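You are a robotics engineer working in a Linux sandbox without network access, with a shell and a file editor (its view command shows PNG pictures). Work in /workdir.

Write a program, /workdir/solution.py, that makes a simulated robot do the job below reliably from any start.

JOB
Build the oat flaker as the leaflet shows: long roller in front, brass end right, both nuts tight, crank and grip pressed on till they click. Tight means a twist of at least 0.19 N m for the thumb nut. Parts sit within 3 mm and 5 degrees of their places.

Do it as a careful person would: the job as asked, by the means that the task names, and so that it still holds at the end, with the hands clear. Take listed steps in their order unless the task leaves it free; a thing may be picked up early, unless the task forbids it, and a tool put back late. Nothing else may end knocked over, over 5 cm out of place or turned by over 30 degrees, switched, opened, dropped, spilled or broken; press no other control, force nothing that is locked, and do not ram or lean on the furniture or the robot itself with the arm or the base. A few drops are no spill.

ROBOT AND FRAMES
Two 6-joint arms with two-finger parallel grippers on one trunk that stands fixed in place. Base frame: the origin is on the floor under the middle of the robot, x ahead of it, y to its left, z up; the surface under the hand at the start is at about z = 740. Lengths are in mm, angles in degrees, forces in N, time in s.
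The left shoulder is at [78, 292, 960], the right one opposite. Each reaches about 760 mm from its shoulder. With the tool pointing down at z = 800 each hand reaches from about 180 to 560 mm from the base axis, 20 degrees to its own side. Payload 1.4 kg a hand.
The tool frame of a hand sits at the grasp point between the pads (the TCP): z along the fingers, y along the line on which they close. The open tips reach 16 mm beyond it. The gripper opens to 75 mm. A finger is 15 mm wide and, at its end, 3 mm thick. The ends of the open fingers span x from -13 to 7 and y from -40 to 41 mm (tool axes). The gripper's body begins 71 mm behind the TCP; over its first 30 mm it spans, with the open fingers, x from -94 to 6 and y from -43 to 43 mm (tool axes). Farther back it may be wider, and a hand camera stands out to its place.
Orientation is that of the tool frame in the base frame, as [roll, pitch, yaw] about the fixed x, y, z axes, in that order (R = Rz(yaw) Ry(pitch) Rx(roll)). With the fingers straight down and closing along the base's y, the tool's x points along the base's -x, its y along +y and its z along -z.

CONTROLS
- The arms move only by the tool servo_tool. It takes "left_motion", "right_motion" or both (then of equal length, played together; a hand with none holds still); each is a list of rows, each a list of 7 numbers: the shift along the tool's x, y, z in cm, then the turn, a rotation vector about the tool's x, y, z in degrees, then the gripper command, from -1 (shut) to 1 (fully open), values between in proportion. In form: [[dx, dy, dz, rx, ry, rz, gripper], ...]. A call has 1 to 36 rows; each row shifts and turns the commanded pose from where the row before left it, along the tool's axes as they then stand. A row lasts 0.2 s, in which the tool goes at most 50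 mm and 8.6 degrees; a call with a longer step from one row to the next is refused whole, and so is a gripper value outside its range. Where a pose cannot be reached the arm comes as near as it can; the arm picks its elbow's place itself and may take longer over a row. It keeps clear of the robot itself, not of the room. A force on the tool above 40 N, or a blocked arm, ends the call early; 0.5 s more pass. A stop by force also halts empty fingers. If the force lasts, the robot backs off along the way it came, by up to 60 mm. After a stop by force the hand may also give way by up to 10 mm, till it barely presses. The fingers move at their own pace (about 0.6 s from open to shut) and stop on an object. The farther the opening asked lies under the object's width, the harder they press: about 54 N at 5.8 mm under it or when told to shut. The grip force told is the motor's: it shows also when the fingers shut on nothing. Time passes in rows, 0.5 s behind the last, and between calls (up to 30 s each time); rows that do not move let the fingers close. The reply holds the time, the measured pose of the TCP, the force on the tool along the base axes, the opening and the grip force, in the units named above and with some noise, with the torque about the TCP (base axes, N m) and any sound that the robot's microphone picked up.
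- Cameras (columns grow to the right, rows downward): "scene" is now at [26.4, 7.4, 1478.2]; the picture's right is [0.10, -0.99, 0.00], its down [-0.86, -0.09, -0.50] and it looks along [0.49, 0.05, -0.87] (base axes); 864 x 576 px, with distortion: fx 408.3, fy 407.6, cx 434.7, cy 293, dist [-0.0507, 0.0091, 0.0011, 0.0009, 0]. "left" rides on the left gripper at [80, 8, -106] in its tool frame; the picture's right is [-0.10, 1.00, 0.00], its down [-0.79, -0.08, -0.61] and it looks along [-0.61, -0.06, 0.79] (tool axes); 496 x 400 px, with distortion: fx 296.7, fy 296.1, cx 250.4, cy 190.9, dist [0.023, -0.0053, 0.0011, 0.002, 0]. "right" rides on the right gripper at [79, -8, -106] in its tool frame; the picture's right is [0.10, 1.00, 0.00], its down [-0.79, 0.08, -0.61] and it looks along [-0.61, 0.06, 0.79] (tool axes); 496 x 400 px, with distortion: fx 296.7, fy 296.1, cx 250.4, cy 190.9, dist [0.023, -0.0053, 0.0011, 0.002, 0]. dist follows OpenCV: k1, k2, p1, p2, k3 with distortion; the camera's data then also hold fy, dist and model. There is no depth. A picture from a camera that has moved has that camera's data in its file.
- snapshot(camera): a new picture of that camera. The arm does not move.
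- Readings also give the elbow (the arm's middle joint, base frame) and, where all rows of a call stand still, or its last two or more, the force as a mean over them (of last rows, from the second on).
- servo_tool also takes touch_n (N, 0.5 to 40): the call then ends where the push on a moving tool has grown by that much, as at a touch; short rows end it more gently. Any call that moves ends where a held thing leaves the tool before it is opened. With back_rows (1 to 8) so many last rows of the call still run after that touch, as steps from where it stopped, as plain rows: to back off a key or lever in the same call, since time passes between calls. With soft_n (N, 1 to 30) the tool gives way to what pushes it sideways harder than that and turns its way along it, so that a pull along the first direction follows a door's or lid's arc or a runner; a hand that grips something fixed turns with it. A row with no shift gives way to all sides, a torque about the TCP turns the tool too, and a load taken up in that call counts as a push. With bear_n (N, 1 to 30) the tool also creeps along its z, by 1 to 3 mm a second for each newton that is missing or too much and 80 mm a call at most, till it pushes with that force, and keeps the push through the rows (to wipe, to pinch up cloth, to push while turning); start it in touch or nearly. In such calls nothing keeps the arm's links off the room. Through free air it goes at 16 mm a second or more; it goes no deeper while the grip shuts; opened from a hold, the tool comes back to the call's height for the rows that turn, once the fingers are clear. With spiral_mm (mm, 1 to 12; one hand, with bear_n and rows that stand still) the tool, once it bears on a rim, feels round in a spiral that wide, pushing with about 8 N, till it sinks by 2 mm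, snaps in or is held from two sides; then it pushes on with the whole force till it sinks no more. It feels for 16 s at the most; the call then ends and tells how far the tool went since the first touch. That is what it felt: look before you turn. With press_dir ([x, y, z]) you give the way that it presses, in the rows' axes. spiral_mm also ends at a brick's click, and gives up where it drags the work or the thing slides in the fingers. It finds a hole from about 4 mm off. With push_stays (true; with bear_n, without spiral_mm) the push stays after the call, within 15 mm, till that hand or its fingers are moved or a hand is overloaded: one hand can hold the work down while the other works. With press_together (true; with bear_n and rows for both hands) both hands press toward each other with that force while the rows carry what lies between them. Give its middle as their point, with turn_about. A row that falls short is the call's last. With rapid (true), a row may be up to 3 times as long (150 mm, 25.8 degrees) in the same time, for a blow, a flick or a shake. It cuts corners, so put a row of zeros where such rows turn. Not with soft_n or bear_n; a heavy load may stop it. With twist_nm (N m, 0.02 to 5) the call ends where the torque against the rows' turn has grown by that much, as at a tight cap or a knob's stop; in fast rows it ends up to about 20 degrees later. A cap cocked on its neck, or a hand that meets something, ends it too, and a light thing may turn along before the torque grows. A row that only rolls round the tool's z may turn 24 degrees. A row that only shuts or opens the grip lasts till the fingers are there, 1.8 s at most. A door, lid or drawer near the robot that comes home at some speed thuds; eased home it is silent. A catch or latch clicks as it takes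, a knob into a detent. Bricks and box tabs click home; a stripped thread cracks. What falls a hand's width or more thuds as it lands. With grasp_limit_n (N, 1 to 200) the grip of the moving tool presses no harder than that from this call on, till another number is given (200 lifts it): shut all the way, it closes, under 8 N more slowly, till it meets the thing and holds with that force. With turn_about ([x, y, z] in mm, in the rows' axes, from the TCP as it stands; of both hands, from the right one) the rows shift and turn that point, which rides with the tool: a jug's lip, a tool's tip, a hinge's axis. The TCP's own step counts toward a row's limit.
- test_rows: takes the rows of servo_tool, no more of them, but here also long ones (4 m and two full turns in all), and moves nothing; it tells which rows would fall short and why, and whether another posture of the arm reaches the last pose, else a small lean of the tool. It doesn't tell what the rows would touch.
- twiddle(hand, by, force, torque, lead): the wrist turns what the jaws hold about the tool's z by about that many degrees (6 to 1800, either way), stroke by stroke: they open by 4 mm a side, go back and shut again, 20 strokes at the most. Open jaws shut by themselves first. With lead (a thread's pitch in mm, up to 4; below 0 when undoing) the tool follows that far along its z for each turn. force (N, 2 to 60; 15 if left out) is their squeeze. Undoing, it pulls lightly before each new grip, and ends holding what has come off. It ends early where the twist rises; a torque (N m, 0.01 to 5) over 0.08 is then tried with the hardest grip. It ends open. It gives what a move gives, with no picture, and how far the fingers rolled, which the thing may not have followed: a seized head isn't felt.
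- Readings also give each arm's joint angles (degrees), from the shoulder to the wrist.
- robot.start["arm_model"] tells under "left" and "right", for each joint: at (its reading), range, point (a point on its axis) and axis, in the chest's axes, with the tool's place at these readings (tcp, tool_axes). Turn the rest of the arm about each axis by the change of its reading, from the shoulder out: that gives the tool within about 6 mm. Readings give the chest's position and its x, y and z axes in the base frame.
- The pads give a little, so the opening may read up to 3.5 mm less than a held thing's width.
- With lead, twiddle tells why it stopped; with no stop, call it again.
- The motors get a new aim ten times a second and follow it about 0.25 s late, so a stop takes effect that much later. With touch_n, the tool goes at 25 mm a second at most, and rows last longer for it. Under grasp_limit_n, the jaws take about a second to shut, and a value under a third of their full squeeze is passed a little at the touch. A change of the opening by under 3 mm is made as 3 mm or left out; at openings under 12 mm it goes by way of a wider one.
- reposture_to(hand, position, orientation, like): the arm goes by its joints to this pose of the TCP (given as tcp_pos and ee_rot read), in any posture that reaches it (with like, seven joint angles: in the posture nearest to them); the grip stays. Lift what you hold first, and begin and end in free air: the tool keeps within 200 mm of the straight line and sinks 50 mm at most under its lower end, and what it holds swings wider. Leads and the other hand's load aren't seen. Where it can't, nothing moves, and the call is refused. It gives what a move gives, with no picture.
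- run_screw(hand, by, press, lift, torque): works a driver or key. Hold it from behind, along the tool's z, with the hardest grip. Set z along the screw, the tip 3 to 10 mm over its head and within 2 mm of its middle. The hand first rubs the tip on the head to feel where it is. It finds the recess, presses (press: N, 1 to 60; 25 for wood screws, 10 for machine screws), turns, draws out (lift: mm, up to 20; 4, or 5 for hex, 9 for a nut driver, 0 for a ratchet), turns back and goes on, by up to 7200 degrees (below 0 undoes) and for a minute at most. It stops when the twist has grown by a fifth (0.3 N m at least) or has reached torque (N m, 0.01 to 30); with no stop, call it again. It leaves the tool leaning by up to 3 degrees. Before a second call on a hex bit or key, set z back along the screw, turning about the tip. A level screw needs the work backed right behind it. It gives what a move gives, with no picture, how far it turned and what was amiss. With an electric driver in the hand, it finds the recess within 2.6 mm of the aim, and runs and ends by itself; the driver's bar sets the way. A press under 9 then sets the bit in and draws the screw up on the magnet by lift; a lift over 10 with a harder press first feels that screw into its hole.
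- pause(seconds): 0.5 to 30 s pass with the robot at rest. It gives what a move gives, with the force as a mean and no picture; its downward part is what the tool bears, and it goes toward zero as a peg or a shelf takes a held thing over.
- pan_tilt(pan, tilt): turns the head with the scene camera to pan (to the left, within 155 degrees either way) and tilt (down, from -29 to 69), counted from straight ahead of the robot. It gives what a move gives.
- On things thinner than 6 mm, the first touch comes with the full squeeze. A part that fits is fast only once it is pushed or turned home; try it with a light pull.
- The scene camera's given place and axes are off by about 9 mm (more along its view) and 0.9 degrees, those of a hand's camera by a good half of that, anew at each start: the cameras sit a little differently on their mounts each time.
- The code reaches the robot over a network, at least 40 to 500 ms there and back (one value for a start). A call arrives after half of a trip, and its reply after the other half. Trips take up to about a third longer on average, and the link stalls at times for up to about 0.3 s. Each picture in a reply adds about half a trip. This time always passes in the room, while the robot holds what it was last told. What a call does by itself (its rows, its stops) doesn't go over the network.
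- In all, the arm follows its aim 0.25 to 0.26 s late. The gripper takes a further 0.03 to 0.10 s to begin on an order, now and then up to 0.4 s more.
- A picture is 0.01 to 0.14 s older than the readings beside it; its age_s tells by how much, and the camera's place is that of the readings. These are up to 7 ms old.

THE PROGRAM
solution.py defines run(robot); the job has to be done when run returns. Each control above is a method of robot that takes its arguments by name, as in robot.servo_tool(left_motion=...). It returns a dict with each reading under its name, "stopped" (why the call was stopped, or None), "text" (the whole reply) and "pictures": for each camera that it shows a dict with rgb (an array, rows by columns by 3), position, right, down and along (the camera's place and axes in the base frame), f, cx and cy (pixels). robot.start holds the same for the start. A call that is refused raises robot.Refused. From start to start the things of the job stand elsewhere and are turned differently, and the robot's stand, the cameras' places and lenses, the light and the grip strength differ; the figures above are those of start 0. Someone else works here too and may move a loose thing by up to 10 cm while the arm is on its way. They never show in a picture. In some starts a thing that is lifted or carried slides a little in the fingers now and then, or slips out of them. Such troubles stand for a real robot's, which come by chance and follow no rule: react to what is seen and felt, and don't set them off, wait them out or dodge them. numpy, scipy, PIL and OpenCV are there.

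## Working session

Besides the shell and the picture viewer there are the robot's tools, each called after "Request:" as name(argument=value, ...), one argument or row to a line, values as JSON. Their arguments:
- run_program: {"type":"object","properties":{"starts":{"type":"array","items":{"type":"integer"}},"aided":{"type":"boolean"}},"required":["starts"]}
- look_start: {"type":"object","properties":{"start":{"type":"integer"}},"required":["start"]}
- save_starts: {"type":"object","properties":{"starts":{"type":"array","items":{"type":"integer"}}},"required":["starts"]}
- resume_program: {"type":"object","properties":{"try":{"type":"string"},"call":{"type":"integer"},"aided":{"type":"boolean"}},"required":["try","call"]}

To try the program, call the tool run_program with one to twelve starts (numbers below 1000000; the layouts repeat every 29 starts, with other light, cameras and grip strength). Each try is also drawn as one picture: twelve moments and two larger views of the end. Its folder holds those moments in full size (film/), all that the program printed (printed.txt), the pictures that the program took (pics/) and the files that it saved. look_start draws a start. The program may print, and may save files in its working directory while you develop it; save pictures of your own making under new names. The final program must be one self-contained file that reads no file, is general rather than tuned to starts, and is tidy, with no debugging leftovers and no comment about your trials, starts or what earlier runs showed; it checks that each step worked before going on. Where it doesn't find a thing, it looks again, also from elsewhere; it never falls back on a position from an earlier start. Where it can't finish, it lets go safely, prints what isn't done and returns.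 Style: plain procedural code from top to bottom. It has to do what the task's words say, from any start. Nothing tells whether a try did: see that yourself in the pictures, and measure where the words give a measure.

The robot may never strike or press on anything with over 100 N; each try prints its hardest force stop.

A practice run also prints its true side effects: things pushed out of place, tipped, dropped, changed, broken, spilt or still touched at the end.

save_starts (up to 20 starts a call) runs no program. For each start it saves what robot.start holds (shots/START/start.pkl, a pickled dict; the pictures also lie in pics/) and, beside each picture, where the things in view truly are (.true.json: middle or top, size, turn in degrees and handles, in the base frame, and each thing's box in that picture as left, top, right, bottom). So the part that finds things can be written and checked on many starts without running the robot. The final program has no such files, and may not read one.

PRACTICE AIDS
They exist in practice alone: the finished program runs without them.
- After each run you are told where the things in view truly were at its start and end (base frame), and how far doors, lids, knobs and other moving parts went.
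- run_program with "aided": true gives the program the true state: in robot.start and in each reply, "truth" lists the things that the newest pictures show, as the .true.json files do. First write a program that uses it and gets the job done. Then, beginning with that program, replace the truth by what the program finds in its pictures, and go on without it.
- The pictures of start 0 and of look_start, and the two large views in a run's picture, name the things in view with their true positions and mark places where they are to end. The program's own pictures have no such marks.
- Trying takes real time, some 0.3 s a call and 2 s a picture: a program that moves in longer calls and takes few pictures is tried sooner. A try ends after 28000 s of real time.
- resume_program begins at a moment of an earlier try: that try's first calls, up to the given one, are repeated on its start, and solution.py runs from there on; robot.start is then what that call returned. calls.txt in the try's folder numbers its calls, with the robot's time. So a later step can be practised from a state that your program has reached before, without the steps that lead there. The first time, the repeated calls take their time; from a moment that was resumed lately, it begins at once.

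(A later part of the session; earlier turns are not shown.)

```bash
cd /workdir; cat src/a_geom.py src/b_model.py src/c_arm.py
```

```text
"""Builds the oat flaker: base, cheeks, bearings, rollers, keepers, deck, nuts, crank, grip, hopper, lid, box.

Lengths are in mm and angles in degrees unless a name says otherwise. Poses are 4x4 matrices.
"""
import itertools

import cv2
import numpy as np
from scipy.spatial import ConvexHull

TABLE = 740.0
HANDS = ("left", "right")
SIDE = {"left": 1, "right": -1}
EYE = np.eye(4)


# ------------------------------------------------------------------ poses

def shift(x=0.0, y=0.0, z=0.0):
    T = np.eye(4)
    T[:3, 3] = x, y, z
    return T


def turn(axis, angle):
    c, s = np.cos(np.radians(angle)), np.sin(np.radians(angle))
    i, j = (axis + 1) % 3, (axis + 2) % 3
    T = np.eye(4)
    T[i, i], T[i, j], T[j, i], T[j, j] = c, -s, s, c
    return T


def inv(T):
    U = np.eye(4)
    U[:3, :3] = T[:3, :3].T
    U[:3, 3] = -T[:3, :3].T @ T[:3, 3]
    return U


def apply(T, P):
    return np.asarray(P, float) @ T[:3, :3].T + T[:3, 3]


def twist(d):
    """The pose for a shift d[:3] and a rotation vector d[3:] in radians."""
    T = shift(*d[:3])
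    T[:3, :3] = cv2.Rodrigues(np.array(d[3:], float))[0]
    return T


def untwist(T):
    R = T[:3, :3]
    w = np.array([R[2, 1] - R[1, 2], R[0, 2] - R[2, 0], R[1, 0] - R[0, 1]]) / 2
    if np.trace(R) < 2.999:
        w = cv2.Rodrigues(R)[0].ravel()
    return np.concatenate([T[:3, 3], w])


def adjoint(T):
    """Carries a small twist from the frame T to the frame that T is given in."""
    x, y, z = T[:3, 3]
    A = np.zeros((6, 6))
    A[:3, :3] = A[3:, 3:] = T[:3, :3]
    A[:3, 3:] = np.array([[0, -z, y], [z, 0, -x], [-y, x, 0]]) @ T[:3, :3]
    return A


def gap(A, B):
    """Distance and angle between two poses."""
    cosine = (np.trace(A[:3, :3].T @ B[:3, :3]) - 1) / 2
    return np.linalg.norm(A[:3, 3] - B[:3, 3]), np.degrees(np.arccos(np.clip(cosine, -1, 1)))


def blend(A, B, share):
    return A @ twist(share * untwist(inv(A) @ B))


def frame(origin, y, z):
    y, z = np.array(y, float) / np.linalg.norm(y), np.array(z, float) / np.linalg.norm(z)
    T = shift(*origin)
    T[:3, :3] = np.array([np.cross(y, z), y, z]).T
    return T


def heading(v):
    return np.degrees(np.arctan2(v[1], v[0]))


def wrap(angle):
    return (angle + 180) % 360 - 180


def spread(mm, degrees):
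    """Standard deviations of a twist from one or three lengths and one or three angles."""
    return np.concatenate([np.ones(3) * mm, np.radians(np.ones(3) * degrees)])


# ------------------------------------------------------------------ shapes

def solid(points, colour=None, smooth=False):
    points = np.array(points, float)
    hull = ConvexHull(points)
    planes, label = np.unique(np.round(hull.equations, 4) + 0.0, axis=0, return_inverse=True)
    normals = planes[label.ravel(), :3]
    edges = []
    for i, triangle in enumerate(hull.simplices):
        for k, j in enumerate(hull.neighbors[i]):
            bend = normals[i] @ normals[j]
            if i < j and bend < 0.9999:
                edges.append((*np.delete(triangle, k), normals[i], normals[j], smooth and bend > 0.8))
    return dict(points=points, planes=planes, edges=edges, faces=(points[hull.simplices], normals), colour=colour)


def box(x, y, z, colour=None):
    """A block; each extent is a pair of limits or a half width."""
    limits = [(-a, a) if np.isscalar(a) else a for a in (x, y, z)]
    return solid(list(itertools.product(*limits)), colour)


def ring(axis, centre, radius, at, n=20):
    a = np.arange(n) * 2 * np.pi / n
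    return np.insert(np.c_[centre[0] + radius * np.cos(a), centre[1] + radius * np.sin(a)], axis, at, axis=1)


def rod(axis, centre, radius, span, colour=None, n=20):
    return solid(np.vstack([ring(axis, centre, radius, at, n) for at in span]), colour, True)


def depth(planes, P):
    """Signed distance (a lower bound outside) from each solid to each point."""
    return (planes[:, :, :3] @ P.T + planes[:, :, 3:]).max(1)


def hull_of(solids, step=4.0):
    """Solids with points along their edges, for telling what touches what."""
    planes = np.zeros((len(solids), max(len(s["planes"]) for s in solids), 4))
    planes[:, :, 3] = -1e6
    wire = []
    for i, s in enumerate(solids):
        planes[i, :len(s["planes"])] = s["planes"]
        for a, b, *_ in s["edges"]:
            a, b = s["points"][a], s["points"][b]
            wire.append(np.linspace(a, b, 2 + int(np.linalg.norm(b - a) / step)))
    wire = np.vstack(wire)
    wire = wire[np.unique(np.round(wire / (step / 3)), axis=0, return_index=True)[1]]
    points = np.vstack([s["points"] for s in solids])
    low, high = points.min(0), points.max(0)
    return dict(solids=solids, planes=planes, wire=wire, points=points, low=low, high=high,
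                mid=(low + high) / 2, radius=np.linalg.norm(points - (low + high) / 2, axis=1).max())


def clearance(a, A, b, B, most):
    """Distance between shape a at pose A and shape b at pose B, as far as it is under `most`."""
    T = inv(A) @ B
    middle = T[:3, :3] @ b["mid"] + T[:3, 3]
    if np.linalg.norm(middle - np.clip(middle, a["low"], a["high"])) > b["radius"] + most:
        return most
    for shape, P in ((a, apply(T, b["wire"])), (b, apply(inv(T), a["wire"]))):
        P = P[((P > shape["low"] - most) & (P < shape["high"] + most)).all(1)]
        if len(P):
            most = min(most, depth(shape["planes"], P).min())
        if most < 0:
            break
    return most


# Each material's colours beside the table's: a tolerance and a line of (log R/G, log B/G, log G) from lit to shaded.
PALETTE = dict(paper=(0.12, (-0.05, 0.1, 0.35), (0.05, -0.05, -0.1), (0.1, -0.1, -1.0)),
               cream=(0.06, (0.02, -0.04, 0.15), (0.08, -0.14, -0.3), (0.12, -0.17, -1.2)),
               steel=(0.09, (-0.06, 0.14, 0.25), (0.03, -0.02, -0.6), (0.2, -0.2, -1.1)),
               wood=(0.1, (0.11, -0.23, 0.12), (0.33, -0.38, -0.65), (0.6, -0.7, -1.6), (0.6, -0.4, -2.3)),
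               green=(0.13, (-0.2, -0.1, -0.45), (-0.42, -0.2, -1.0), (-0.15, -0.15, -2.2)),
               bronze=(0.19, (0.3, -0.3, -0.6), (0.5, -0.55, -1.0), (0.62, -1.05, -1.3), (0.85, -0.6, -2.1), (0.6, 0.0, -2.8)),
               brass=(0.13, (0.08, -0.33, 0.05), (0.3, -0.7, -0.7), (0.42, -1.1, -1.2), (0.4, -0.7, -1.9)),
               brown=(0.13, (0.2, -0.08, -0.7), (0.4, -0.27, -1.1), (0.4, -0.22, -1.8), (0.2, 0.0, -2.6)),
               red=(0.16, (0.42, -0.12, -0.25), (0.8, -0.35, -0.8), (1.1, -0.55, -1.5), (1.1, -0.2, -2.4)))


def model(solids, holes=(), step=2.5):
    """A shape with the edges that show in pictures and coloured points on its faces.

    An edge row holds: point, direction, the normals of both faces, whether it is a facet of a round face, length.
    """
    shape = hull_of(solids, 3.0)
    rows = []
    for s in solids:
        for a, b, first, second, smooth in s["edges"]:
            a, b = s["points"][a], s["points"][b]
            length = np.linalg.norm(b - a)
            n = max(1, round(length / step))
            rows += [[*(a + (b - a) * (k + 0.5) / n), *(b - a) / length, *first, *second, smooth, length / n] for k in range(n)]
    rows = np.array(rows)
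    angle = (np.arange(24)[:, None] + 0.5) * np.pi / 12
    around = rows[:, None, :3] + 0.2 * (np.cos(angle) * rows[:, None, 6:9] + np.sin(angle) * np.cross(rows[:, 3:6], rows[:, 6:9])[:, None])
    deep = depth(shape["planes"], around.reshape(-1, 3))
    inside = (deep.min(0) < 0).reshape(-1, 24)
    colours = np.array([s["colour"] for s in solids])[deep.argmin(0)].reshape(-1, 24)
    mixed = np.array([len(set(c[i])) > 1 for c, i in zip(colours, inside)])
    rows = rows[~inside.all(1) & ((inside.sum(1) != 12) | mixed | (rows[:, 12] > 0))]
    rows = rows[np.sort(np.unique(np.round(rows[:, :3] * 2), axis=0, return_index=True)[1])]
    for axis, centre, radius, at in holes:
        P = ring(axis, centre, radius, at, 12)
        along = (np.roll(P, -1, 0) - np.roll(P, 1, 0)) / radius
        rows = np.vstack([rows, np.c_[P, along, np.zeros((12, 7)), np.full(12, radius / 2)]])
    corners = np.vstack([s["faces"][0] for s in solids])
    normals = np.vstack([s["faces"][1] for s in solids])
    paint = np.concatenate([[list(PALETTE).index(s["colour"])] * len(s["faces"][1]) for s in solids])
    area = np.linalg.norm(np.cross(corners[:, 1] - corners[:, 0], corners[:, 2] - corners[:, 0]), axis=1) / 2
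    picks = np.searchsorted(np.cumsum(area), (np.arange(900) + 0.5) / 900 * area.sum())
    P = np.einsum("ni,nik->nk", np.random.default_rng(0).dirichlet(np.ones(3), 900), corners[picks])
    outer = depth(shape["planes"], P + 0.3 * normals[picks]).min(0) > 0
    return dict(shape, edge=rows, skin=P[outer], normals=normals[picks][outer], paint=paint[picks][outer], patch=area.sum() / 900,
                sights={})


# ------------------------------------------------------------------ the arms

DOWN = turn(1, 180)
UPPER_ARM, FOREARM, WRIST = 264.0, 252.2, 74.0
TOOL = shift(44.0, 0, 166.3)
JOINT_AXES = (2, 1, 1, 1, 0, 2)
LINKS = (None, shift(20), shift(z=UPPER_ARM), shift(z=FOREARM), shift(z=WRIST), EYE)
JOINT_LOW = np.array([-125, -70, 16, -69, -83, -113.0])
JOINT_HIGH = np.array([125, 113, 150, 97, 83, 113.0])
MOUNT = {"right": np.array([[0.0976, -0.7872, -0.6089, 79.5], [0.9952, 0.0772, 0.0597, -7.8],
                            [0.0, -0.6118, 0.791, -105.8], [0, 0, 0, 1]])}
MOUNT["left"] = np.diag([1, -1, 1, 1.0]) @ MOUNT["right"] @ np.diag([-1, 1, 1, 1.0])


def shoulder(hand):
    return shift(60, 300 * SIDE[hand], 960)


def chain(hand, q):
    """The frames of the six joints and of the tool."""
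    frames, T = [], shoulder(hand)
    for link, axis, angle in zip(LINKS, JOINT_AXES, q):
        T = (T if link is None else T @ link) @ turn(axis, angle)
        frames.append(T)
    return frames + [T @ TOOL]


def joints_for(hand, T):
    """Joint angles, elbow up, that bring the tool to T or stretch the arm toward it. T may be an array of poses."""
    x, y, z = (T[..., k, 3] - T[..., k, :3] @ TOOL[:3, 3] - shoulder(hand)[k, 3] for k in range(3))
    yaw = np.arctan2(y, x)
    c, s = np.cos(yaw), np.sin(yaw)
    across = [c * T[..., 1, k] - s * T[..., 0, k] for k in range(3)]
    pitch = np.arctan2(c * T[..., 0, 2] + s * T[..., 1, 2], T[..., 2, 2])
    out, up = np.hypot(x, y) - 20 - WRIST * np.sin(pitch), z - WRIST * np.cos(pitch)
    elbow = np.arccos(np.clip((out ** 2 + up ** 2 - UPPER_ARM ** 2 - FOREARM ** 2) / (2 * UPPER_ARM * FOREARM), -1, 1))
    lift = np.arctan2(out, up) - np.arctan2(FOREARM * np.sin(elbow), UPPER_ARM + FOREARM * np.cos(elbow))
    swing, roll = -np.arcsin(np.clip(across[2], -1, 1)), np.arctan2(across[0], across[1])
    return wrap(np.degrees(np.stack([yaw, lift, elbow, pitch - lift - elbow, swing, roll], -1)))


FINGER_SECTIONS = ((16.0, -5.0, 6.3, 3.0), (0.0, -18.5, 7.2, 5.0), (-13.0, -30.0, 7.8, 7.0),
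                   (-42.0, -62.0, 8.5, 19.0), (-56.0, -94.0, 9.0, 25.0), (-70.0, -94.0, 9.0, 26.0))


def finger_shape(side):
    cuts = [[(x, side * y, z) for x in (back, front) for y in (0, thick)] for z, back, front, thick in FINGER_SECTIONS]
    return hull_of([solid(a + b) for a, b in zip(cuts, cuts[1:])], 3.0)


FINGERS = {side: finger_shape(side) for side in (1, -1)}
PALM = hull_of([box((-95, 9), 46, (-101, -68)), rod(2, (-44, 0), 32, (-200, -101), n=12)], 6.0)
LENS = hull_of([box(17, 17, (-30, 4))], 6.0)
STALK = hull_of([solid([(x + a, y, z + b) for x, z in ((-15, -150), (85, -120)) for a, b in ((0, 0), (3, 12), (1, -6))
                        for y in (-14, 14)])], 6.0)
WRIST_MOTOR = hull_of([rod(0, (0, 0), 34, (-36, 98), n=12)], 8.0)
WRIST_LINK = hull_of([box((-38, 70), 40, (-36, 45))], 8.0)
FOREARM_LINK = hull_of([box((-45, 35), 32, (0, FOREARM))], 12.0)
UPPER_LINK = hull_of([box(45, 45, (-40, UPPER_ARM + 40))], 30.0)


def finger_shapes(T, width):
    return [(FINGERS[side], T @ shift(y=side * width / 2), 0.0) for side in FINGERS]


def robot_shapes(hand, T, width):
    """The solid parts of a hand and its arm, each with its pose and the berth it is given."""
    frames = chain(hand, joints_for(hand, T))
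    return finger_shapes(T, width) + [
        (PALM, T, 4.0), (LENS, T @ MOUNT[hand], 5.0), (STALK, T, 5.0), (WRIST_LINK, frames[3] @ turn(2, 180), 10.0),
        (WRIST_MOTOR, frames[3] @ shift(z=WRIST) @ turn(2, 180), 10.0), (FOREARM_LINK, frames[2], 10.0)]
```

```bash
cd /workdir; cat src/c_parts.py src/d_belief.py
```

```text
# ------------------------------------------------------------------ the parts
# Each part has the axes of the finished flaker: x to the right, y to the back, z up.

BOTH = (-1, 1)
X, Y, Z = np.eye(3)
ROUGH = 2.0


def span(side, a, b):
    return sorted((side * a, side * b))


def walls(levels, thick, colour):
    """A square funnel through levels of (height, half length, half width)."""
    found = []
    for pair in zip(levels, levels[1:]):
        for s in BOTH:
            for along in BOTH:
                found.append(solid([((s, u)[::along][0] * (x - d), (s, u)[::along][1] * (y - d), z)
                                    for z, x, y in pair for d in (0, thick) for u in BOTH], colour))
    return found


def resting(shape, down):
    """The pose in which a shape lies on z = 0, over the origin, with about this side down."""
    planes = ConvexHull(shape["points"]).equations
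    way = -(planes[:, :3] @ shape["centre"] + planes[:, 3]) / np.maximum(planes[:, :3] @ down, 1e-9)
    up = -down if shape["spin"] is not None else -planes[way.argmin(), :3]
    T = inv(frame(shape["centre"], np.cross(up, X if abs(up[0]) < 0.7 else Y), up))
    return shift(z=-apply(T, shape["points"])[:, 2].min()) @ T


def flat(width, axis, *centres, fault=0.0):
    """Places where a part can be pinched along an axis. From a fault of ROUGH on, that is only good for moving it."""
    return [(np.array(centre, float), axis, width, fault) for centre in centres]


def around(width, axis, *centres, angles=range(0, 180, 15), fault=0.0):
    """Places where something round can be pinched from all sides."""
    return [pinch for a in angles for pinch in flat(width, apply(turn(axis, a), np.eye(3)[(axis + 2) % 3]), *centres, fault=fault)]


def part(solids, holes=(), centre=None, downs=(-Z,), usual=1, spin=None, twin=None, pinches=(), step=2.5):
    """A part's shape with the sides it can lie on (`downs`, of which the first `usual` are likely),
    the axis it is round about (`spin`) and the axis of a half turn that changes nothing (`twin`)."""
    shape = model(solids, holes, step)
    shape.update(centre=shape["mid"] if centre is None else np.array(centre, float), usual=usual, spin=spin, pinches=pinches,
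                 twins=[EYE] if twin is None else [EYE, turn(twin, 180)])
    spins = [EYE] if spin is None else [turn(spin, a) for a in range(0, 360, 15)]
    return dict(shape, rests=[resting(shape, down) for down in downs], alike=np.array([A @ B for A in shape["twins"] for B in spins]))


def roller(end, **more):
    solids = [rod(0, (0, 0), 18, (-30.8, 30.8), "steel"), *[rod(0, (0, 0), 3.9, span(s, 30.8, 72), "steel") for s in BOTH], *end]
    shape = part(solids, centre=(0, 0, 0), spin=0, pinches=flat(36, Y, (0, 0, 0), (-16, 0, 0), (16, 0, 0)), **more)
    return dict(shape, rests=[shift(z=28), shift(z=18)])


PARTS = dict(
    base=part([box(88.2, 68.8, (0, 12.7), "green"), box(35.6, 68.3, (12.7, 18.7), "wood"),
               *[box(span(s, 54.4, 87.9), 68.3, (12.7, 18.7), "wood") for s in BOTH],
               *[box(span(s, 35.6, 54.4), span(t, 55.3, 68.3), (12.7, 18.7), "wood") for s in BOTH for t in BOTH],
               box(29.5, (51, 60.4), (18.7, 30.1), "wood"), *[rod(2, (45 * s, 0), 2.85, (12.7, 148), "steel") for s in BOTH]],
              centre=(0, 0, 15)),
    cheek=part([box(8.9, 55, (0, 75), "wood"), box(8.9, 10.2, (75, 105), "wood"),
                *[box(8.9, span(s, 27, 55), (75, 105), "wood") for s in BOTH]], [(2, (0, 0), 3.5, 105)],
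               downs=(-Z, X, Y, Z), twin=2,
               pinches=flat(18, X, *[(0, y, z) for y in (0, 20, 40) for z in (15, 40, 62)], (0, 0, 90), (0, 41, 90))
               + flat(28, Y, (0, 41, 92), fault=ROUGH) + flat(20.4, Y, (0, 0, 92), fault=ROUGH)),
    bearing=part([box(12.6, 4.3, (0, 7.7), "bronze"), *[box(12.6, span(s, 4.3, 7.83), (0, 30), "bronze") for s in BOTH],
                  *[box(span(s, 9.5, 12.6), span(t, 7.83, 11.05), (0, 30), "bronze") for s in BOTH for t in BOTH]],
                 downs=(-Z, X, Y, Z), twin=2, step=1.5,
                 pinches=flat(25.2, X, (0, 0, 15), (0, 0, 20)) + flat(22.1, Y, (0, 0, 15), fault=ROUGH) + flat(30, Z, (0, 0, 15), fault=ROUGH)),
    short=roller([], twin=2),
    long=roller([rod(0, (0, 0), 3.9, (72, 98), "brass")]),
    keeper=part([box(8.95, 55, (13.3, 25), "brown"), *[box(8.9, span(s, 14.85, 22.45), (0, 13.3), "brown") for s in BOTH]],
                [(2, (0, 0), 3.5, 25)], centre=(0, 0, 17), downs=(-Z, X, Z), twin=2,
                pinches=flat(18, X, *[(0, y, 19) for y in (0, 19, 38, 48)]) + flat(11.7, Z, (0, 0, 19), (0, 38, 19), fault=ROUGH)
                + around(21, 1, *[(0, y, 19) for y in (0, 35, 47)], angles=(30, 45, 60, 120, 135, 150), fault=2 * ROUGH)),
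    deck=part([*[box(span(s, 23.5, 60), 55, (0, 7.7), "green") for s in BOTH], *[box(23.5, span(s, 17.6, 55), (0, 7.7), "green") for s in BOTH]],
              [(2, (45 * s, 0), 3.7, 7.7) for s in BOTH], twin=2,
              pinches=flat(36.5, X, *[(41.75, y, 4.5) for y in (-9, 0, 9)]) + flat(37.4, Y, *[(x, 36.3, 4.5) for x in (-13, 0, 13)])),
    nut=part([rod(2, (0, 0), 12.25, (0, 16), "brass")], downs=(-Z, X), spin=2, step=1.5,
             pinches=flat(24.5, Y, (0, 0, 9)) + flat(16, Z, (0, 0, 8), fault=ROUGH)),
    crank=part([rod(0, (0, 0), 11, (0, 15.4), "red"), box((0, 9.65), 7.25, (-71, -7), "red"), rod(0, (0, -62.7), 3.7, (9.65, 27.8), "steel")],
               [(0, (0, 0), 5.3, 0)], centre=(7, 0, -27), downs=(-Y, Y, -X, X), usual=2,
               pinches=flat(15.4, X, (7.7, 0, 0)) + flat(9.65, X, (4.8, 0, -24), (4.8, 0, -40)) + flat(22, Y, (7.7, 0, 0)) + flat(14.5, Y, (4.8, 0, -30))),
    grip=part([rod(0, (0, 0), 10.6, (0, 47), "brown")], downs=(-X, -Z), usual=2, spin=0, step=2.0, pinches=flat(21.2, Y, (24, 0, 0), (34, 0, 0))),
    hopper=part(walls([(0, 21.2, 16), (6.5, 21.2, 16)], 3, "cream") + walls([(6.5, 24.7, 18.5), (24.1, 24.7, 18.5), (70.1, 48, 43), (88, 48, 43)], 3, "cream"),
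                centre=(0, 0, 53), downs=(-Z, X, Y, Z), twin=2,
                pinches=flat(3, X, *[(46.5, y, 80) for y in (-24, 0, 24)]) + flat(3, Y, *[(x, 41.5, 80) for x in (-28, 0, 28)])
                + flat(49.4, X, (0, 0, 14)) + flat(37, Y, (0, 0, 14))),
    lid=part([box(44.3, 39.3, (0, 7.5), "wood"), box(50, 45, (7.5, 13.2), "wood"), rod(2, (0, 0), 7.6, (13.2, 23.9), "brown"),
              rod(2, (0, 0), 10.9, (23.9, 34), "brown")], centre=(0, 0, 9), twin=2, pinches=around(21.8, 2, (0, 0, 28))),
    box=part([box(35, 50.1, (0, 3.4), "wood"), *walls([(3.4, 35, 50.1), (45, 35, 50.1)], 3.85, "wood"),
              rod(1, (0, 26), 5, (-59.3, -50.1), "brown"), rod(1, (0, 26), 7.7, (-67.8, -59.3), "brown")], centre=(0, -3, 18), downs=(-Z, X, -X),
             pinches=flat(3.85, X, *[(33.1 * s, y, 35) for s in BOTH for y in (-30, 0, 30)]) + flat(3.85, Y, (0, 48.2, 35), (0, -48.2, 40))
             + around(15.4, 1, (0, -63.5, 26))),
    rack=part([box(58.3, 50.2, (0, 5.8), "wood"), *[box(span(s, 45.4, 55.3), y, z, "wood") for s in BOTH for y, z in (
        (50.2, (5.8, 24)), (31.2, (24, 30.6)), ((39.6, 50.2), (24, 30.6)), ((-50.2, -39.6), (24, 30.6)))]], twin=2),
    leaflet=part([solid([(x, y + d, z) for x in (-218, 218) for y, z in ((0, 0), (154, 268)) for d in (0, 3)], "paper")], step=8.0))
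PARTS["leaflet"].update(rests=[shift(y=-77)], yaws=(-130, -50))


# ------------------------------------------------------------------ what is known, and how well
# One Kalman filter holds the errors of both arms, the place of the scene camera and the pose of every thing.
# An arm's errors: six joint offsets, the sag of three joints, twists at the tool and at the foot, and a
# twist that changes as the arm moves.

WANDER = spread(0.6, 0.15)
ARM_SPREAD = np.concatenate([np.radians([0.4, 0.4, 0.3, 1.9, 1.3, 1.9]), np.radians([0.4, 0.3, 0.4]), spread(1.0, 0.25),
                             spread((7.5, 1.5, 1.2), (0.25, 0.4, 0.3)), WANDER])
ARM_USUAL = np.zeros(27)
ARM_USUAL[[1, 3, 17, 19]] = np.radians(0.9), np.radians(-0.5), 1.3, np.radians(-1.0)

arms = {}
things = {}
belief = dict(cov=np.zeros((0, 0)), white={}, phantoms=[])


def new_block(sd):
    n = len(belief["cov"])
    belief["cov"] = np.pad(belief["cov"], (0, len(sd)))
    belief["cov"][n:, n:] = np.diag(sd ** 2)
    return slice(n, n + len(sd))


def add_thing(name, kind):
    things[name] = dict(kind=kind, parent=None, local=EYE, found=False, placed=False, fell=False, block=new_block(spread(1, 1)))


def true_pose(hand, reading):
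    """Where the tool really is for a reading, and how that depends on the arm's errors."""
    error = arms[hand]["error"]
    q = joints_for(hand, reading)
    frames = chain(hand, q)
    out = np.array([np.cos(np.radians(q[0])), np.sin(np.radians(q[0])), 0]) / 1000
    weight = apply(reading, (-35, 0, -110))
    load = np.array([(weight - frames[j][:3, 3]) @ out for j in (1, 2, 3)]) * (1.6, 1.6, 1.0)
    load[0] += (frames[2][:3, 3] - frames[1][:3, 3]) @ out
    bent = chain(hand, q + np.degrees(error[:6] + np.r_[0, error[6:9] * load, 0, 0]))
    foot = shoulder(hand)
    tool = bent[-1] @ inv(frames[-1]) @ reading @ twist(error[9:15] + error[21:])
    back = inv(tool)
    joints = np.array([adjoint(back @ F)[:, 3 + axis] for F, axis in zip(bent, JOINT_AXES)]).T
    slope = np.hstack([joints, joints[:, 1:4] * load, np.eye(6), adjoint(back @ foot), np.eye(6)])
    return foot @ twist(error[15:21]) @ inv(foot) @ tool, slope


def reading_for(hand, goal):
    reading = goal
    for _ in range(4):
        reading = reading @ inv(true_pose(hand, reading)[0]) @ goal
    return reading


def estimate(name):
    """The pose of a thing or a hand, and how it depends on all that is estimated."""
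    slope = np.zeros((6, len(belief["cov"])))
    if name is None:
        return EYE, slope
    if name in HANDS:
        T, slope[:, arms[name]["block"]] = true_pose(name, arms[name]["reading"])
        return T, slope
    thing = things[name]
    T, slope = estimate(thing["parent"])
    slope = adjoint(inv(thing["local"])) @ slope
    slope[:, thing["block"]] += np.eye(6)
    return T @ thing["local"], slope


def where(name):
    if name is None:
        return EYE
    if name in HANDS:
        return arms[name]["tool"]
    return where(things[name]["parent"]) @ things[name]["local"]


def relative(name, to):
    """The pose of one thing in another's frame, and its slope."""
    (A, slope_a), (B, slope_b) = estimate(to), estimate(name)
    T = inv(A) @ B
    return T, slope_b - adjoint(inv(T)) @ slope_a


def loosen(name, sd, axes=EYE):
    """Adds doubt to a thing's pose; `axes` is the frame of `sd` within the thing."""
    block = things[name]["block"]
    belief["cov"][block, block] += adjoint(axes) @ np.diag(sd ** 2) @ adjoint(axes).T


def put(name, parent, local, sd, axes=EYE):
    """Forgets where a thing was and sets it anew."""
    thing = things[name]
    thing.update(parent=parent, local=local)
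    belief["cov"][thing["block"], :] = belief["cov"][:, thing["block"]] = 0
    loosen(name, sd, axes)


def upright(T, point):
    """The frame at a point within T that has the room's axes."""
    return inv(T) @ shift(*apply(T, point))


def attach(name, parent):
    """Lets a thing ride on another parent from now on."""
    local, slope = relative(name, parent)
    change = np.eye(len(belief["cov"]))
    change[things[name]["block"]] = slope
    belief["cov"] = change @ belief["cov"] @ change.T
    things[name].update(parent=parent, local=local)


def regauge(name, T):
    """Takes T, in which a thing looks the same, for its pose."""
    thing, cov = things[name], belief["cov"]
    change = inv(where(name)) @ T
    cov[thing["block"], :] = adjoint(inv(change)) @ cov[thing["block"], :]
    cov[:, thing["block"]] = cov[:, thing["block"]] @ adjoint(inv(change)).T
    thing["local"] = thing["local"] @ change


def root_of(name):
    parent = things[name]["parent"]
    return root_of(parent) if parent in things else name


def learn(slope, miss, noise):
    """The filter's update for a measurement that misses what was expected by `miss`."""
    cov = belief["cov"]
    gain = np.linalg.solve(slope @ cov @ slope.T + noise, slope @ cov).T
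    step = gain @ miss
    cov = cov - gain @ slope @ cov
    belief["cov"] = (cov + cov.T) / 2
    for hand, arm in arms.items():
        arm["error"] = arm["error"] + step[arm["block"]]
        arm["tool"] = true_pose(hand, arm["reading"])[0]
    for thing in things.values():
        thing["local"] = thing["local"] @ twist(step[thing["block"]])


def expect(name, local, sd, axes=EYE):
    """Learns that a thing has about this pose on its parent; `axes` is the frame of `sd` within the thing."""
    T, slope = relative(name, things[name]["parent"])
    back = adjoint(inv(axes))
    learn(back @ slope, back @ untwist(inv(T) @ local), np.diag(sd ** 2))


def note_reading(hand, reading):
    arm = arms[hand]
    kept = np.exp(-np.abs(joints_for(hand, reading) - joints_for(hand, arm["reading"])).max() / 40)
    wander = slice(arm["block"].stop - 6, arm["block"].stop)
    arm["error"][-6:] *= kept
    belief["cov"][wander, :] *= kept
    belief["cov"][:, wander] *= kept
    belief["cov"][wander, wander] += (1 - kept ** 2) * np.diag(WANDER ** 2)
    arm["reading"] = reading
    arm["tool"] = true_pose(hand, reading)[0]
```

```bash
cd /workdir; cat src/e_vision.py src/f_find.py
```

```text
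# ------------------------------------------------------------------ matching shapes to pictures

def camera_place(picture):
    u, _, v = np.linalg.svd(np.array([picture["right"], picture["down"], picture["along"]]).T)
    T = shift(*picture["position"])
    T[:3, :3] = u @ v
    return T


def pixels(view, Q):
    z = np.maximum(Q[..., 2], 1.0)
    x, y = Q[..., 0] / z, Q[..., 1] / z
    k1, k2, p1, p2 = view["dist"][:4]
    r = np.minimum(x * x + y * y, 2.5)
    gain = 1 + k1 * r + k2 * r * r
    return np.stack([view["f"] * (x * gain + 2 * p1 * x * y + p2 * (r + 2 * x * x)) + view["cx"],
                     view["fy"] * (y * gain + p1 * (r + 2 * y * y) + 2 * p2 * x * y) + view["cy"]], -1)


def hidden(shape, T, Q):
    """Which points Q, in the camera's frame, lie behind the shape at pose T."""
    out = np.zeros(len(Q), bool)
    middle = apply(T, shape["mid"])
    share = np.clip(Q @ middle / (Q * Q).sum(1), 0, 1)
    near = np.linalg.norm(Q * share[:, None] - middle, axis=1) < shape["radius"]
    if near.any():
        planes = shape["planes"]
        ahead = planes[:, :, :3] @ (T[:3, :3].T @ T[:3, 3]) - planes[:, :, 3] - 0.2
        pace = planes[:, :, :3] @ (Q[near] @ T[:3, :3]).T
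        share = ahead[:, :, None] / np.where(np.abs(pace) < 1e-9, 1e-9, pace)
        enters = np.where(pace <= -1e-9, share, 0).max(1)
        leaves = np.where(pace > -1e-9, share, 1).min(1)
        out[near] = (np.maximum(enters, 0) < np.minimum(leaves, 1)).any(0)
    return out


def in_sight(view, Q, chosen, covers):
    """Of the chosen points, those that are in the picture and not covered."""
    uv = pixels(view, Q)
    height, width = view["rgb"].shape[:2]
    chosen = np.flatnonzero(chosen & (Q[:, 2] > 20) & (uv > 2).all(1) & (uv < (width - 3, height - 3)).all(1))
    for shape, T in covers:
        if len(chosen):
            chosen = chosen[~hidden(shape, T, Q[chosen])]
    return chosen, uv[chosen]


def seen_edges(view, shape, T, covers):
    """The edge points of a shape that show: index, pixel, normal in the picture and length in pixels."""
    edge, R = shape["edge"], T[:3, :3]
    Q = apply(T, edge[:, :3])
    outline = (edge[:, 6:9] @ R.T * Q).sum(1) * (edge[:, 9:12] @ R.T * Q).sum(1) < 0
    index, uv = in_sight(view, Q, outline | (edge[:, 12] == 0), [(shape, T), *covers])
    along = (pixels(view, Q[index] + 0.1 * edge[index, 3:6] @ R.T) - uv) * 10
    scale = np.linalg.norm(along, axis=1) + 1e-9
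    return index, uv, along[:, ::-1] * (-1, 1) / scale[:, None], scale * edge[index, 13]


def seen_skin(view, shape, T, covers):
    """The face points of a shape that show: index, pixel and area in pixels."""
    Q = apply(T, shape["skin"])
    facing = -(shape["normals"] @ T[:3, :3].T * Q).sum(1)
    index, uv = in_sight(view, Q, facing > 0, [(shape, T), *covers])
    return index, uv, shape["patch"] * view["f"] ** 2 * facing[index] / Q[index, 2] ** 3


def edge_slope(view, T, P, normal):
    """How far edge points move along their normals in the picture when the shape is twisted."""
    Q = apply(T, P)
    pull = normal * (view["f"], view["fy"]) / Q[:, 2:]
    pull = np.c_[pull, -(pull * Q[:, :2]).sum(1) / Q[:, 2]] @ T[:3, :3]
    return np.c_[pull, np.cross(P, pull)]


def edge_peaks(view, uv, normal, reach):
    """Places and strengths of the steps in brightness or colour along each normal."""
    s = np.arange(-reach - 1, reach + 1.01, 0.5)
    line = 0
    for aside in (-1.2, 0, 1.2):
        at = (uv[:, None] + s[:, None] * normal[:, None] + aside * (normal[:, ::-1] * (1, -1))[:, None]).astype(np.float32)
        line = line + cv2.remap(view["tone"], at[..., 0], at[..., 1], cv2.INTER_LINEAR, borderMode=cv2.BORDER_REPLICATE) / 3
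    line = np.exp(line)
    step = np.linalg.norm(line[:, 2:] - line[:, :-2], axis=2)
    before, here, after = step[:, :-2], step[:, 1:-1], step[:, 2:]
    peak = (here > before) & (here >= after)
    contrast = (here / line[:, 2:-2].mean(2)) ** 2
    return (s[2:-2] + 0.25 * peak * (before - after) / np.minimum(before - 2 * here + after, -1e-6),
            peak * contrast / (contrast + 0.06 ** 2))


def fit_edges(view, shape, T, expected, doubt, covers, widths=(3, 2, 1)):
    """Draws a shape onto the edges of the picture, held near its expected pose by the covariance `doubt`."""
    hold = np.linalg.inv(doubt + np.diag(spread(0.1, 0.05) ** 2))
    for width in widths:
        index, uv, normal, length = seen_edges(view, shape, T, covers)
        if length.sum() < 25:
            return dict(pose=T, quality=0.0, length=0.0)
        place, strength = edge_peaks(view, uv, normal, int(2.5 * width + 1))
        P, share, rows = shape["edge"][index, :3], np.minimum(length / 6, 1), np.arange(len(index))
        for narrow in (width, 0.8 * width, 0.65 * width):
            miss = place - ((pixels(view, apply(T, P)) - uv) * normal).sum(1)[:, None]
            match = strength * np.exp(-0.5 * (miss / narrow) ** 2)
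            miss, match = miss[rows, match.argmax(1)], match.max(1)
            slope = edge_slope(view, T, P, normal)
            weight = match * share / max(narrow, 0.7) ** 2
            info, pull = slope.T @ (slope * weight[:, None]), slope.T @ (weight * miss)
            step = np.linalg.solve(info + hold, pull - hold @ untwist(inv(expected) @ T))
            T = T @ twist(step)
    off = untwist(inv(expected) @ T)
    return dict(pose=T, quality=match @ share / share.sum(), length=length.sum(), info=info,
                pull=pull - info @ step + info @ off, strain=off @ hold @ off)


def edge_map(view, blur):
    """Edge strength for each of 12 directions of the normal, flattened."""
    if ("edges", blur) not in view:
        gx, gy = (cv2.Sobel(view["tone"], cv2.CV_32F, k, 1 - k, scale=1 / 8) for k in (1, 0))
        xx, yy, xy = (gx * gx).sum(2), (gy * gy).sum(2), (gx * gy).sum(2)
        layers = []
        for a in np.arange(12) * np.pi / 12:
            power = np.maximum(np.cos(a) ** 2 * xx + np.sin(a) ** 2 * yy + np.sin(2 * a) * xy, 0)
            layer = np.sqrt(power) / (np.sqrt(power) + 0.08) * (power / (xx + yy + 1e-9)) ** 4
            layer = cv2.dilate(layer.astype(np.float32), np.ones((2 * int(blur) - 1,) * 2, np.uint8))
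            layers.append(cv2.GaussianBlur(layer, (0, 0), 0.8 * blur))
        view["edges", blur] = np.array(layers)
    return view["edges", blur]


def thinned(weights, most):
    return np.searchsorted(np.cumsum(weights), (np.arange(most) + 0.5) / most * weights.sum())


def direction(normal):
    return np.round(np.arctan2(normal[:, 1], normal[:, 0]) * 12 / np.pi).astype(int) % 12


def look_up(maps, layer, uv):
    at = np.round(uv).astype(int)
    return maps[layer, np.clip(at[..., 1], 0, maps.shape[1] - 1), np.clip(at[..., 0], 0, maps.shape[2] - 1)]


def guesses(view, shape, T, doubt, covers, count=4):
    """The poses within the doubt about T whose edges match the picture best."""
    index, uv, normal, length = seen_edges(view, shape, T, covers)
    if length.sum() < 25:
        return []
    few = thinned(length, 120)
    P, normal = shape["edge"][index[few], :3], normal[few]
    root = np.linalg.cholesky(doubt + np.diag(spread(0.01, 0.01) ** 2))
    _, sizes, ways = np.linalg.svd(edge_slope(view, T, P, normal) @ root / np.sqrt(len(P)), full_matrices=False)
    if sizes[0] < 0.8:
        return [T]
    pitch = 1.5
    while np.prod(2 * np.floor(3.2 * sizes / pitch) + 1) > 30000:
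        pitch *= 1.15
    grid = np.array(list(itertools.product(*[np.arange(-int(3.2 * s / pitch), int(3.2 * s / pitch) + 1) * pitch / s for s in sizes])))
    grid = grid[(grid ** 2).sum(1) < 14]
    steps = grid @ ways @ root.T
    turned = np.cross(steps[:, None, 3:], P)
    Q = apply(T, P + steps[:, None, :3] + turned + np.cross(steps[:, None, 3:], turned) / 2)
    score = look_up(edge_map(view, 1 if pitch < 2.5 else 2 if pitch < 5 else 3), direction(normal), pixels(view, Q)).mean(1)
    score -= 0.002 * (grid ** 2).sum(1)
    found = []
    while len(found) < count and score.max() > 0:
        best = score.argmax()
        found.append(T @ twist(steps[best]))
        score[np.linalg.norm((grid - grid[best]) * sizes, axis=1) < 2 * pitch] = 0
    return found


def match_shape(view, shape, T, doubt, covers):
    fits = [fit_edges(view, shape, start, T, doubt, covers) for start in guesses(view, shape, T, doubt, covers)]
    return max(fits, key=lambda fit: fit["quality"] - 0.003 * fit.get("strain", 0), default=dict(quality=0.0, length=0.0))


def take_fit(fit, slope):
    """Feeds a fit into the filter; `slope` belongs to the pose that the fit was held to."""
    sizes, ways = np.linalg.eigh(fit["info"])
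    root = (ways * np.sqrt(np.maximum(sizes, 1e-9))).T
    noise = 2 * np.eye(6) + root @ np.diag(spread(0.15, 0.1) ** 2) @ root.T
    learn(root @ slope, np.linalg.solve(root.T, fit["pull"]), noise)


FINGER_OUTLINE = np.array([[4.43, 24.97, -60.0], [8.61, 23.29, -55.11], [7.74, 6.65, -12.86], [6.55, 2.5, 15.94],
                           [5.79, -0.03, 15.97], [-4.84, -0.03, 15.98], [-18.23, -0.11, 0.09],
                           [-36.24, 1.11, -19.99], [-54.53, 2.05, -41.99]])


def finger_edges(width):
    rows = []
    for side in (-1, 1):
        line = FINGER_OUTLINE * (1, side, 1) + (0, side * width / 2, 0)
        for a, b, n in zip(line, line[1:], (3, 14, 10, 2, 4, 5, 6, 6)):
            rows += [[*(a + (b - a) * (k + 0.5) / n), *(b - a) / np.linalg.norm(b - a), *[0] * 7, 3] for k in range(n)]
    return dict(edge=np.array(rows), mid=np.zeros(3), radius=0)


def find_mount(view, hand, width):
    """The place of a hand's camera, from the outline of the fingers in its picture."""
    fit = match_shape(view, finger_edges(width), inv(MOUNT[hand]), np.diag(spread((4, 4, 6), 0.3) ** 2), [])
    return inv(fit["pose"]) if fit["quality"] > 0.45 else None


FINGER_SHADES = {side: hull_of([solid([(x, side * y, z) for z, back, front, thick in cut for x in (back, front) for y in (-0.6, thick)])
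                                for cut in (((17, -5.5, 7.3, 3.5), (-13, -31, 8.7, 7.7)),
                                            ((-13, -31, 8.7, 7.7), (-55, -68, 9.5, 24.5), (-66, -94, 9.5, 26)))]) for side in (1, -1)}
RAIL_SHADE = hull_of([box((-20, 9.5), (-38, 27), (-80, -62))])
PALM_SHADE = hull_of([box((-94, -2), 48, (-110, -70))])


def own_shades(hand, width):
    """What a hand hides from its own camera, in the tool's frame."""
    rail = shift(y=width / 2) if hand == "left" else shift(y=11 - width / 2)
    return [(FINGER_SHADES[1], shift(y=width / 2)), (FINGER_SHADES[-1], shift(y=-width / 2)), (RAIL_SHADE, rail), (PALM_SHADE, EYE)]


def new_view(picture):
    return dict(picture, tone=cv2.GaussianBlur(np.log(picture["rgb"].astype(np.float32) + 30), (0, 0), 0.6))


# ------------------------------------------------------------------ finding things

def colour_table():
    """How well each quantised colour suits each material."""
    grid = np.stack(np.meshgrid(*[np.arange(64)] * 3, indexing="ij"), -1).reshape(-1, 3) * TONE_STEP + TONE_LOW
    grid, table = (grid * (1, 1, 0.25)).astype(np.float32), []
    for tolerance, *line in PALETTE.values():
        line, away = np.array(line, np.float32) * (1, 1, 0.25), np.inf
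        for a, b in zip(line, line[1:]):
            share = np.clip((grid - a) @ (b - a) / ((b - a) @ (b - a)), 0, 1)
            away = np.minimum(away, np.linalg.norm(grid - a - share[:, None] * (b - a), axis=1))
        table.append(1 / (1 + (away / tolerance / 1.3) ** 6))
    return np.array(table, np.float32).reshape(-1, 64, 64, 64)


TONE_LOW, TONE_STEP = np.array([-0.6, -1.3, -3.0]), np.array([0.028, 0.027, 0.056])
SUITS = colour_table()
TABLE_CELLS = np.array([(x, y, TABLE) for x in range(270, 680, 12) for y in range(-480, 600, 12)], float)


def camera_of(view):
    return where(view["rides"]) @ view["mount"]


def known_shapes(skip):
    return [(PARTS[thing["kind"]], where(name)) for name, thing in things.items() if name != skip and thing["found"]]


def covers_for(view, skip=None):
    """All that may hide a thing in a picture, in the camera's frame."""
    back = inv(camera_of(view))
    known = [(shape, back @ T) for shape, T in known_shapes(skip)]
    return [(shape, T) for shape, T in view["shades"] + known if apply(T, shape["mid"])[2] > -shape["radius"]]


def covered(view, skip=None):
    """The mask of the pixels that show something known, with the picture's border."""
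    mask = np.ones(view["rgb"].shape[:2], np.uint8)
    mask[1:-1, 1:-1] = 0
    for shape, T in covers_for(view, skip):
        for s in shape["solids"]:
            Q = apply(T, s["points"])
            if Q[:, 2].min() > 5:
                cv2.fillConvexPoly(mask, cv2.convexHull(np.round(pixels(view, Q)).astype(np.int32)), 1)
    return mask[None] > 0


def colour_maps(view):
    """How well each pixel suits each material, judged against the bare table."""
    if "colours" not in view:
        tone = np.log(cv2.GaussianBlur(view["rgb"].astype(np.float32), (0, 0), 0.6) + 10)
        Q = apply(inv(camera_of(view)), TABLE_CELLS)
        uv = in_sight(view, Q, True, [])[1]
        uv = np.round(uv[~look_up(covered(view), 0, uv)]).astype(int)
        if len(uv) > 25 or view["rides"] not in belief["white"]:
            bare = tone[uv[:, 1], uv[:, 0]] if len(uv) else tone.reshape(-1, 3)
            belief["white"][view["rides"]] = np.median(bare[bare[:, 2] >= np.percentile(bare[:, 2], 30)], axis=0)
        tone -= belief["white"][view["rides"]]
        tone = np.stack([tone[..., 0] - tone[..., 1], tone[..., 2] - tone[..., 1], tone[..., 1]], -1)
        a, b, c = np.moveaxis(np.clip((tone - TONE_LOW) / TONE_STEP + 0.5, 0, 63).astype(int), -1, 0)
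        view["colours"] = SUITS[:, a, b, c]
    return view["colours"]


def sight(shape, eye):
    """A few edge and face points of a shape that show from about this place."""
    eye = eye - shape["mid"]
    far = np.linalg.norm(eye)
    key = (*np.round(eye / far * 5), np.round(np.log2(far)))
    if key not in shape["sights"]:
        T, edge = shift(*-eye - shape["mid"]), shape["edge"]
        Q = apply(T, edge[:, :3])
        shows = ((edge[:, 6:9] * Q).sum(1) * (edge[:, 9:12] * Q).sum(1) < 0) | (edge[:, 12] == 0)
        shows[shows] = ~hidden(shape, T, Q[shows])
        edges = thinned(shows * edge[:, 13] * np.linalg.norm(np.cross(edge[:, 3:6], Q), axis=1), 60)
        Q = apply(T, shape["skin"][::3])
        faces = 3 * thinned(np.maximum(-(shape["normals"][::3] * Q).sum(1), 0) * ~hidden(shape, T, Q), 24)
        shape["sights"][key] = edge[edges, :3], edge[edges, 3:6], shape["skin"][faces], shape["paint"][faces]
    return shape["sights"][key]


def sweep(view, shape, rest, middle, reach, mask):
    """Scores a shape lying in this way all over a part of the table. Returns the best poses with their scores."""
    back, eye = inv(camera_of(view)), camera_of(view)[:3, 3]
    far = max(np.linalg.norm(eye - middle), 150)
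    pitch = max(min(shape["radius"] / 14, 9.0), 1.5 * far / view["f"])
    edges, colours = edge_map(view, int(np.clip(round(pitch * view["f"] / far / 2.2), 1, 5))), colour_maps(view)
    steps = np.arange(-reach, reach, pitch)
    cells = np.stack(np.meshgrid(steps + middle[0], steps + middle[1], [middle[2]]), -1).reshape(-1, 3)
    cells = cells[(cells[:, 0] > 200) & (cells[:, 0] < 860) & (np.linalg.norm(cells - middle, axis=1) < reach)]
    Q = apply(back, cells + apply(rest, shape["centre"]))
    index, uv = in_sight(view, Q, True, [])
    size = int(0.7 * shape["radius"] * view["f"] / far) + 1
    paints, counts = np.unique(shape["paint"], return_counts=True)
    likely = cv2.blur(np.tensordot(counts / counts.sum(), colours[paints], 1) * ~mask[0], (size, size))
    busy = cv2.blur((edge_map(view, 1).max(0) > 0.4) * ~mask[0] * 1.0, (2 * size, 2 * size))
    cells = cells[index[(look_up(likely[None], 0, uv) > 0.12) & (look_up(busy[None], 0, uv) > min(0.12, 2.0 / size))]]
    upright_axis = [k for k in range(3) if abs(rest[2, k]) > 0.99]
    full = 1 if shape["spin"] in upright_axis else 180 if len(shape["twins"]) > 1 and 2 in upright_axis else 360
    yaws = np.arange(*shape.get("yaws", (0, full)), np.clip(np.degrees(1.3 * pitch / shape["radius"]), 3, 15))
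    tiles, member = np.unique(np.round(cells / (far / 4)), axis=0, return_inverse=True)
    rows = []
    for tile in range(len(tiles)):
        spots = cells[member.ravel() == tile]
        centre, Q = spots.mean(0), apply(back, spots).astype(np.float32)[:, None]
        for yaw in yaws:
            T = turn(2, yaw) @ rest
            P, along, skin, paint = sight(shape, apply(inv(T), eye - centre))
            uv = pixels(view, Q + (apply(T, skin) @ back[:3, :3].T).astype(np.float32))
            blind = look_up(mask, 0, uv)
            colour = np.where(blind, 0.4, look_up(colours, paint, uv)).mean(1)
            good = np.flatnonzero((colour > 0.45) & (blind.mean(1) < 0.75))
            if len(good):
                ends = pixels(view, apply(back @ shift(*centre) @ T, np.stack([P, P + along])))
                uv = pixels(view, Q[good] + (apply(T, P) @ back[:3, :3].T).astype(np.float32))
                edge = look_up(edges, direction((ends[1] - ends[0])[:, ::-1] * (-1, 1)), uv)
                score = np.where(look_up(mask, 0, uv), 0.15, edge).mean(1) * colour[good]
                rows += [(score[k], *spots[good[k]], yaw) for k in np.argsort(-score)[:6]]
    rows, best = np.array(rows).reshape(-1, 5), []
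    while len(rows) and len(best) < 6:
        top = rows[rows[:, 0].argmax()]
        best.append((top[0], shift(*top[1:4]) @ turn(2, top[4]) @ rest))
        rows = rows[(np.linalg.norm(rows[:, 1:4] - top[1:4], axis=1) > 2.5 * pitch) | (np.abs(wrap(rows[:, 4] - top[4])) > 25)]
    return best


def judged(view, name, covers, start=None):
    """Fits a thing near where it is believed to be, and rates the fit by edges and colours."""
    shape = PARTS[things[name]["kind"]]
    T, slope = relative(name, view["rides"])
    T, doubt = inv(view["mount"]) @ T, slope @ belief["cov"] @ slope.T
    if start is None:
        fit = match_shape(view, shape, T, doubt, covers)
    else:
        fit = fit_edges(view, shape, inv(camera_of(view)) @ start, T, doubt, covers, (4, 2.5, 1.5, 1))
    fit.update(slope=slope, merit=0.0)
    if fit["quality"] > 0:
        index, uv, area = seen_skin(view, shape, fit["pose"], covers)
        suits = look_up(colour_maps(view), shape["paint"][index], uv)
        fit["colour"] = (suits @ area + 8) / (area.sum() + 10)
        fit["merit"] = fit["quality"] * min(1.0, 0.15 + fit["colour"] / 0.8) - 0.003 * fit["strain"]
    return fit


def nearest_alike(shape, T, to):
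    """Of the poses in which a shape looks as at T, the nearest to another."""
    poses = T @ shape["alike"]
    T = poses[np.einsum("nij,ij->n", poses[:, :3, :3], to[:3, :3]).argmax()]
    if shape["spin"] is None:
        return T
    return T @ turn(shape["spin"], np.degrees(untwist(inv(T) @ to)[3 + shape["spin"]]))


def lay(name, T, mm=4.0, degrees=6.0):
    """Believes a thing to lie on the table at about this pose."""
    put(name, None, T, spread((mm, mm, 0.3), (0.4, 0.4, degrees)), upright(T, PARTS[things[name]["kind"]]["centre"]))


def whole_length(view, shape, T):
    """How many pixels of edge a shape would show in a picture without bounds or covers."""
    boundless = dict(view, rgb=np.empty((3000, 3000, 0)), cx=1500, cy=1500)
    return seen_edges(boundless, shape, T, [])[3].sum() + 1e-9


def search(view, name, middle=(450, 50), reach=620, least=0.47):
    """Looks for a thing on the table round a place. Where it is not seen, the belief stays as it was."""
    thing, shape = things[name], PARTS[things[name]["kind"]]
    before, cov = dict(thing), belief["cov"].copy()
    mask, covers = covered(view, name), covers_for(view, name)
    rests = shape["rests"][:None if thing["fell"] else shape["usual"]]
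    poses = [found for rest in rests for found in sweep(view, shape, rest, np.array([*middle[:2], TABLE]), reach, mask)]
    fits = []
    for _, T in sorted(poses, key=lambda found: -found[0])[:10]:
        lay(name, T)
        fit = judged(view, name, covers, T)
        if fit["merit"] > 0:
            pose = camera_of(view) @ fit["pose"]
            clash = (any(clearance(shape, pose, other, U, 0) < -5 for other, U in known_shapes(name))
                     or any(gap(pose, U)[0] < 12 for kind, U in belief["phantoms"] if kind == thing["kind"]))
            fit["rank"] = -1 if clash else fit["merit"] - 0.25 * max(0.9 - fit["length"] / whole_length(view, shape, fit["pose"]), 0)
            fits.append((fit, T))
    fit, T = max(fits, key=lambda pair: pair[0]["rank"], default=(dict(rank=-1), None))
    thing.update(before)
    belief["cov"] = cov
    if fit["rank"] < least:
        return None
    if thing["found"] and thing["parent"] is None:
        same = judged(view, name, covers, nearest_alike(shape, camera_of(view) @ fit["pose"], where(name)))
        if same["quality"] > fit["quality"] - 0.04 and same["strain"] < 22:
            take_fit(same, same["slope"])
            return fit
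    lay(name, T)
    take_fit(fit, fit["slope"])
    thing["found"] = True
    return fit


def shown(view, name):
    """How many pixels of a thing's edges ought to show in a picture."""
    return seen_edges(view, PARTS[things[name]["kind"]], inv(camera_of(view)) @ where(name), covers_for(view, name))[3].sum()


def track(view, name, mover, sd, axes, least=0.42):
    """Fits a thing after `mover`, which it is or rides on, may have shifted by about `sd` or, rarely, much more."""
    cov, covers, fits = belief["cov"], covers_for(view, name), []
    for scale in (1, 6):
        belief["cov"] = cov.copy()
        loosen(mover, sd * scale, axes)
        fits.append((judged(view, name, covers), belief["cov"]))
    near, far = fits[0][0], fits[1][0]
    fit, belief["cov"] = fits[int(far["merit"] > max(near["merit"] + 0.04 + 20 / (far["length"] + 1), least))]
    if fit["merit"] > least:
        take_fit(fit, fit["slope"])
    return fit["merit"] > least


def confirm(view, names, least=0.45):
    """Fits the named things that show well enough, the plainest first. Returns the merit of each."""
    sizes = {name: shown(view, name) for name in names if things[name]["found"]}
    merits = {}
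    for name in sorted(sizes, key=sizes.get, reverse=True):
        if sizes[name] > 70:
            fit = judged(view, name, covers_for(view, name))
            merits[name] = fit["merit"]
            if fit["merit"] > least:
                take_fit(fit, fit["slope"])
    return merits


def tie_in(view):
    """Finds a camera's pose from all things in its picture at once, while that pose is still in much doubt."""
    back = inv(camera_of(view))
    sizes = {name: shown(view, name) for name, thing in things.items() if thing["found"] and name != "leaflet"}
    plainest = max(sizes, key=sizes.get)
    shape, rows = PARTS[things[plainest]["kind"]], []
    for name in sizes:
        own, T = PARTS[things[name]["kind"]], inv(where(plainest)) @ where(name)
        edge = own["edge"][seen_edges(view, own, back @ where(name), covers_for(view, name))[0]]
        rows.append(np.c_[apply(T, edge[:, :3]), edge[:, 3:6] @ T[:3, :3].T, np.zeros((len(edge), 7)), edge[:, 13]])
    whole, T = dict(edge=np.vstack(rows), mid=np.zeros(3), radius=0), back @ where(plainest)
    slope = relative(plainest, view["rides"])[1]
    doubt = slope @ belief["cov"] @ slope.T
    starts = [T] + guesses(view, whole, T, doubt, view["shades"], 8) + guesses(view, shape, T, doubt, view["shades"], 8)
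    fits = [fit_edges(view, whole, start, T, doubt, view["shades"], (8, 5, 3, 2)) for start in starts]
    best = max(fits, key=lambda fit: fit["quality"] - 0.002 * fit.get("strain", 0))
    if best["quality"] > 0.6:
        learn(slope, untwist(inv(T) @ best["pose"]), np.diag(spread(1.5, 0.5) ** 2))
        confirm(view, sizes, 0.52)
    return best["quality"] > 0.6
```

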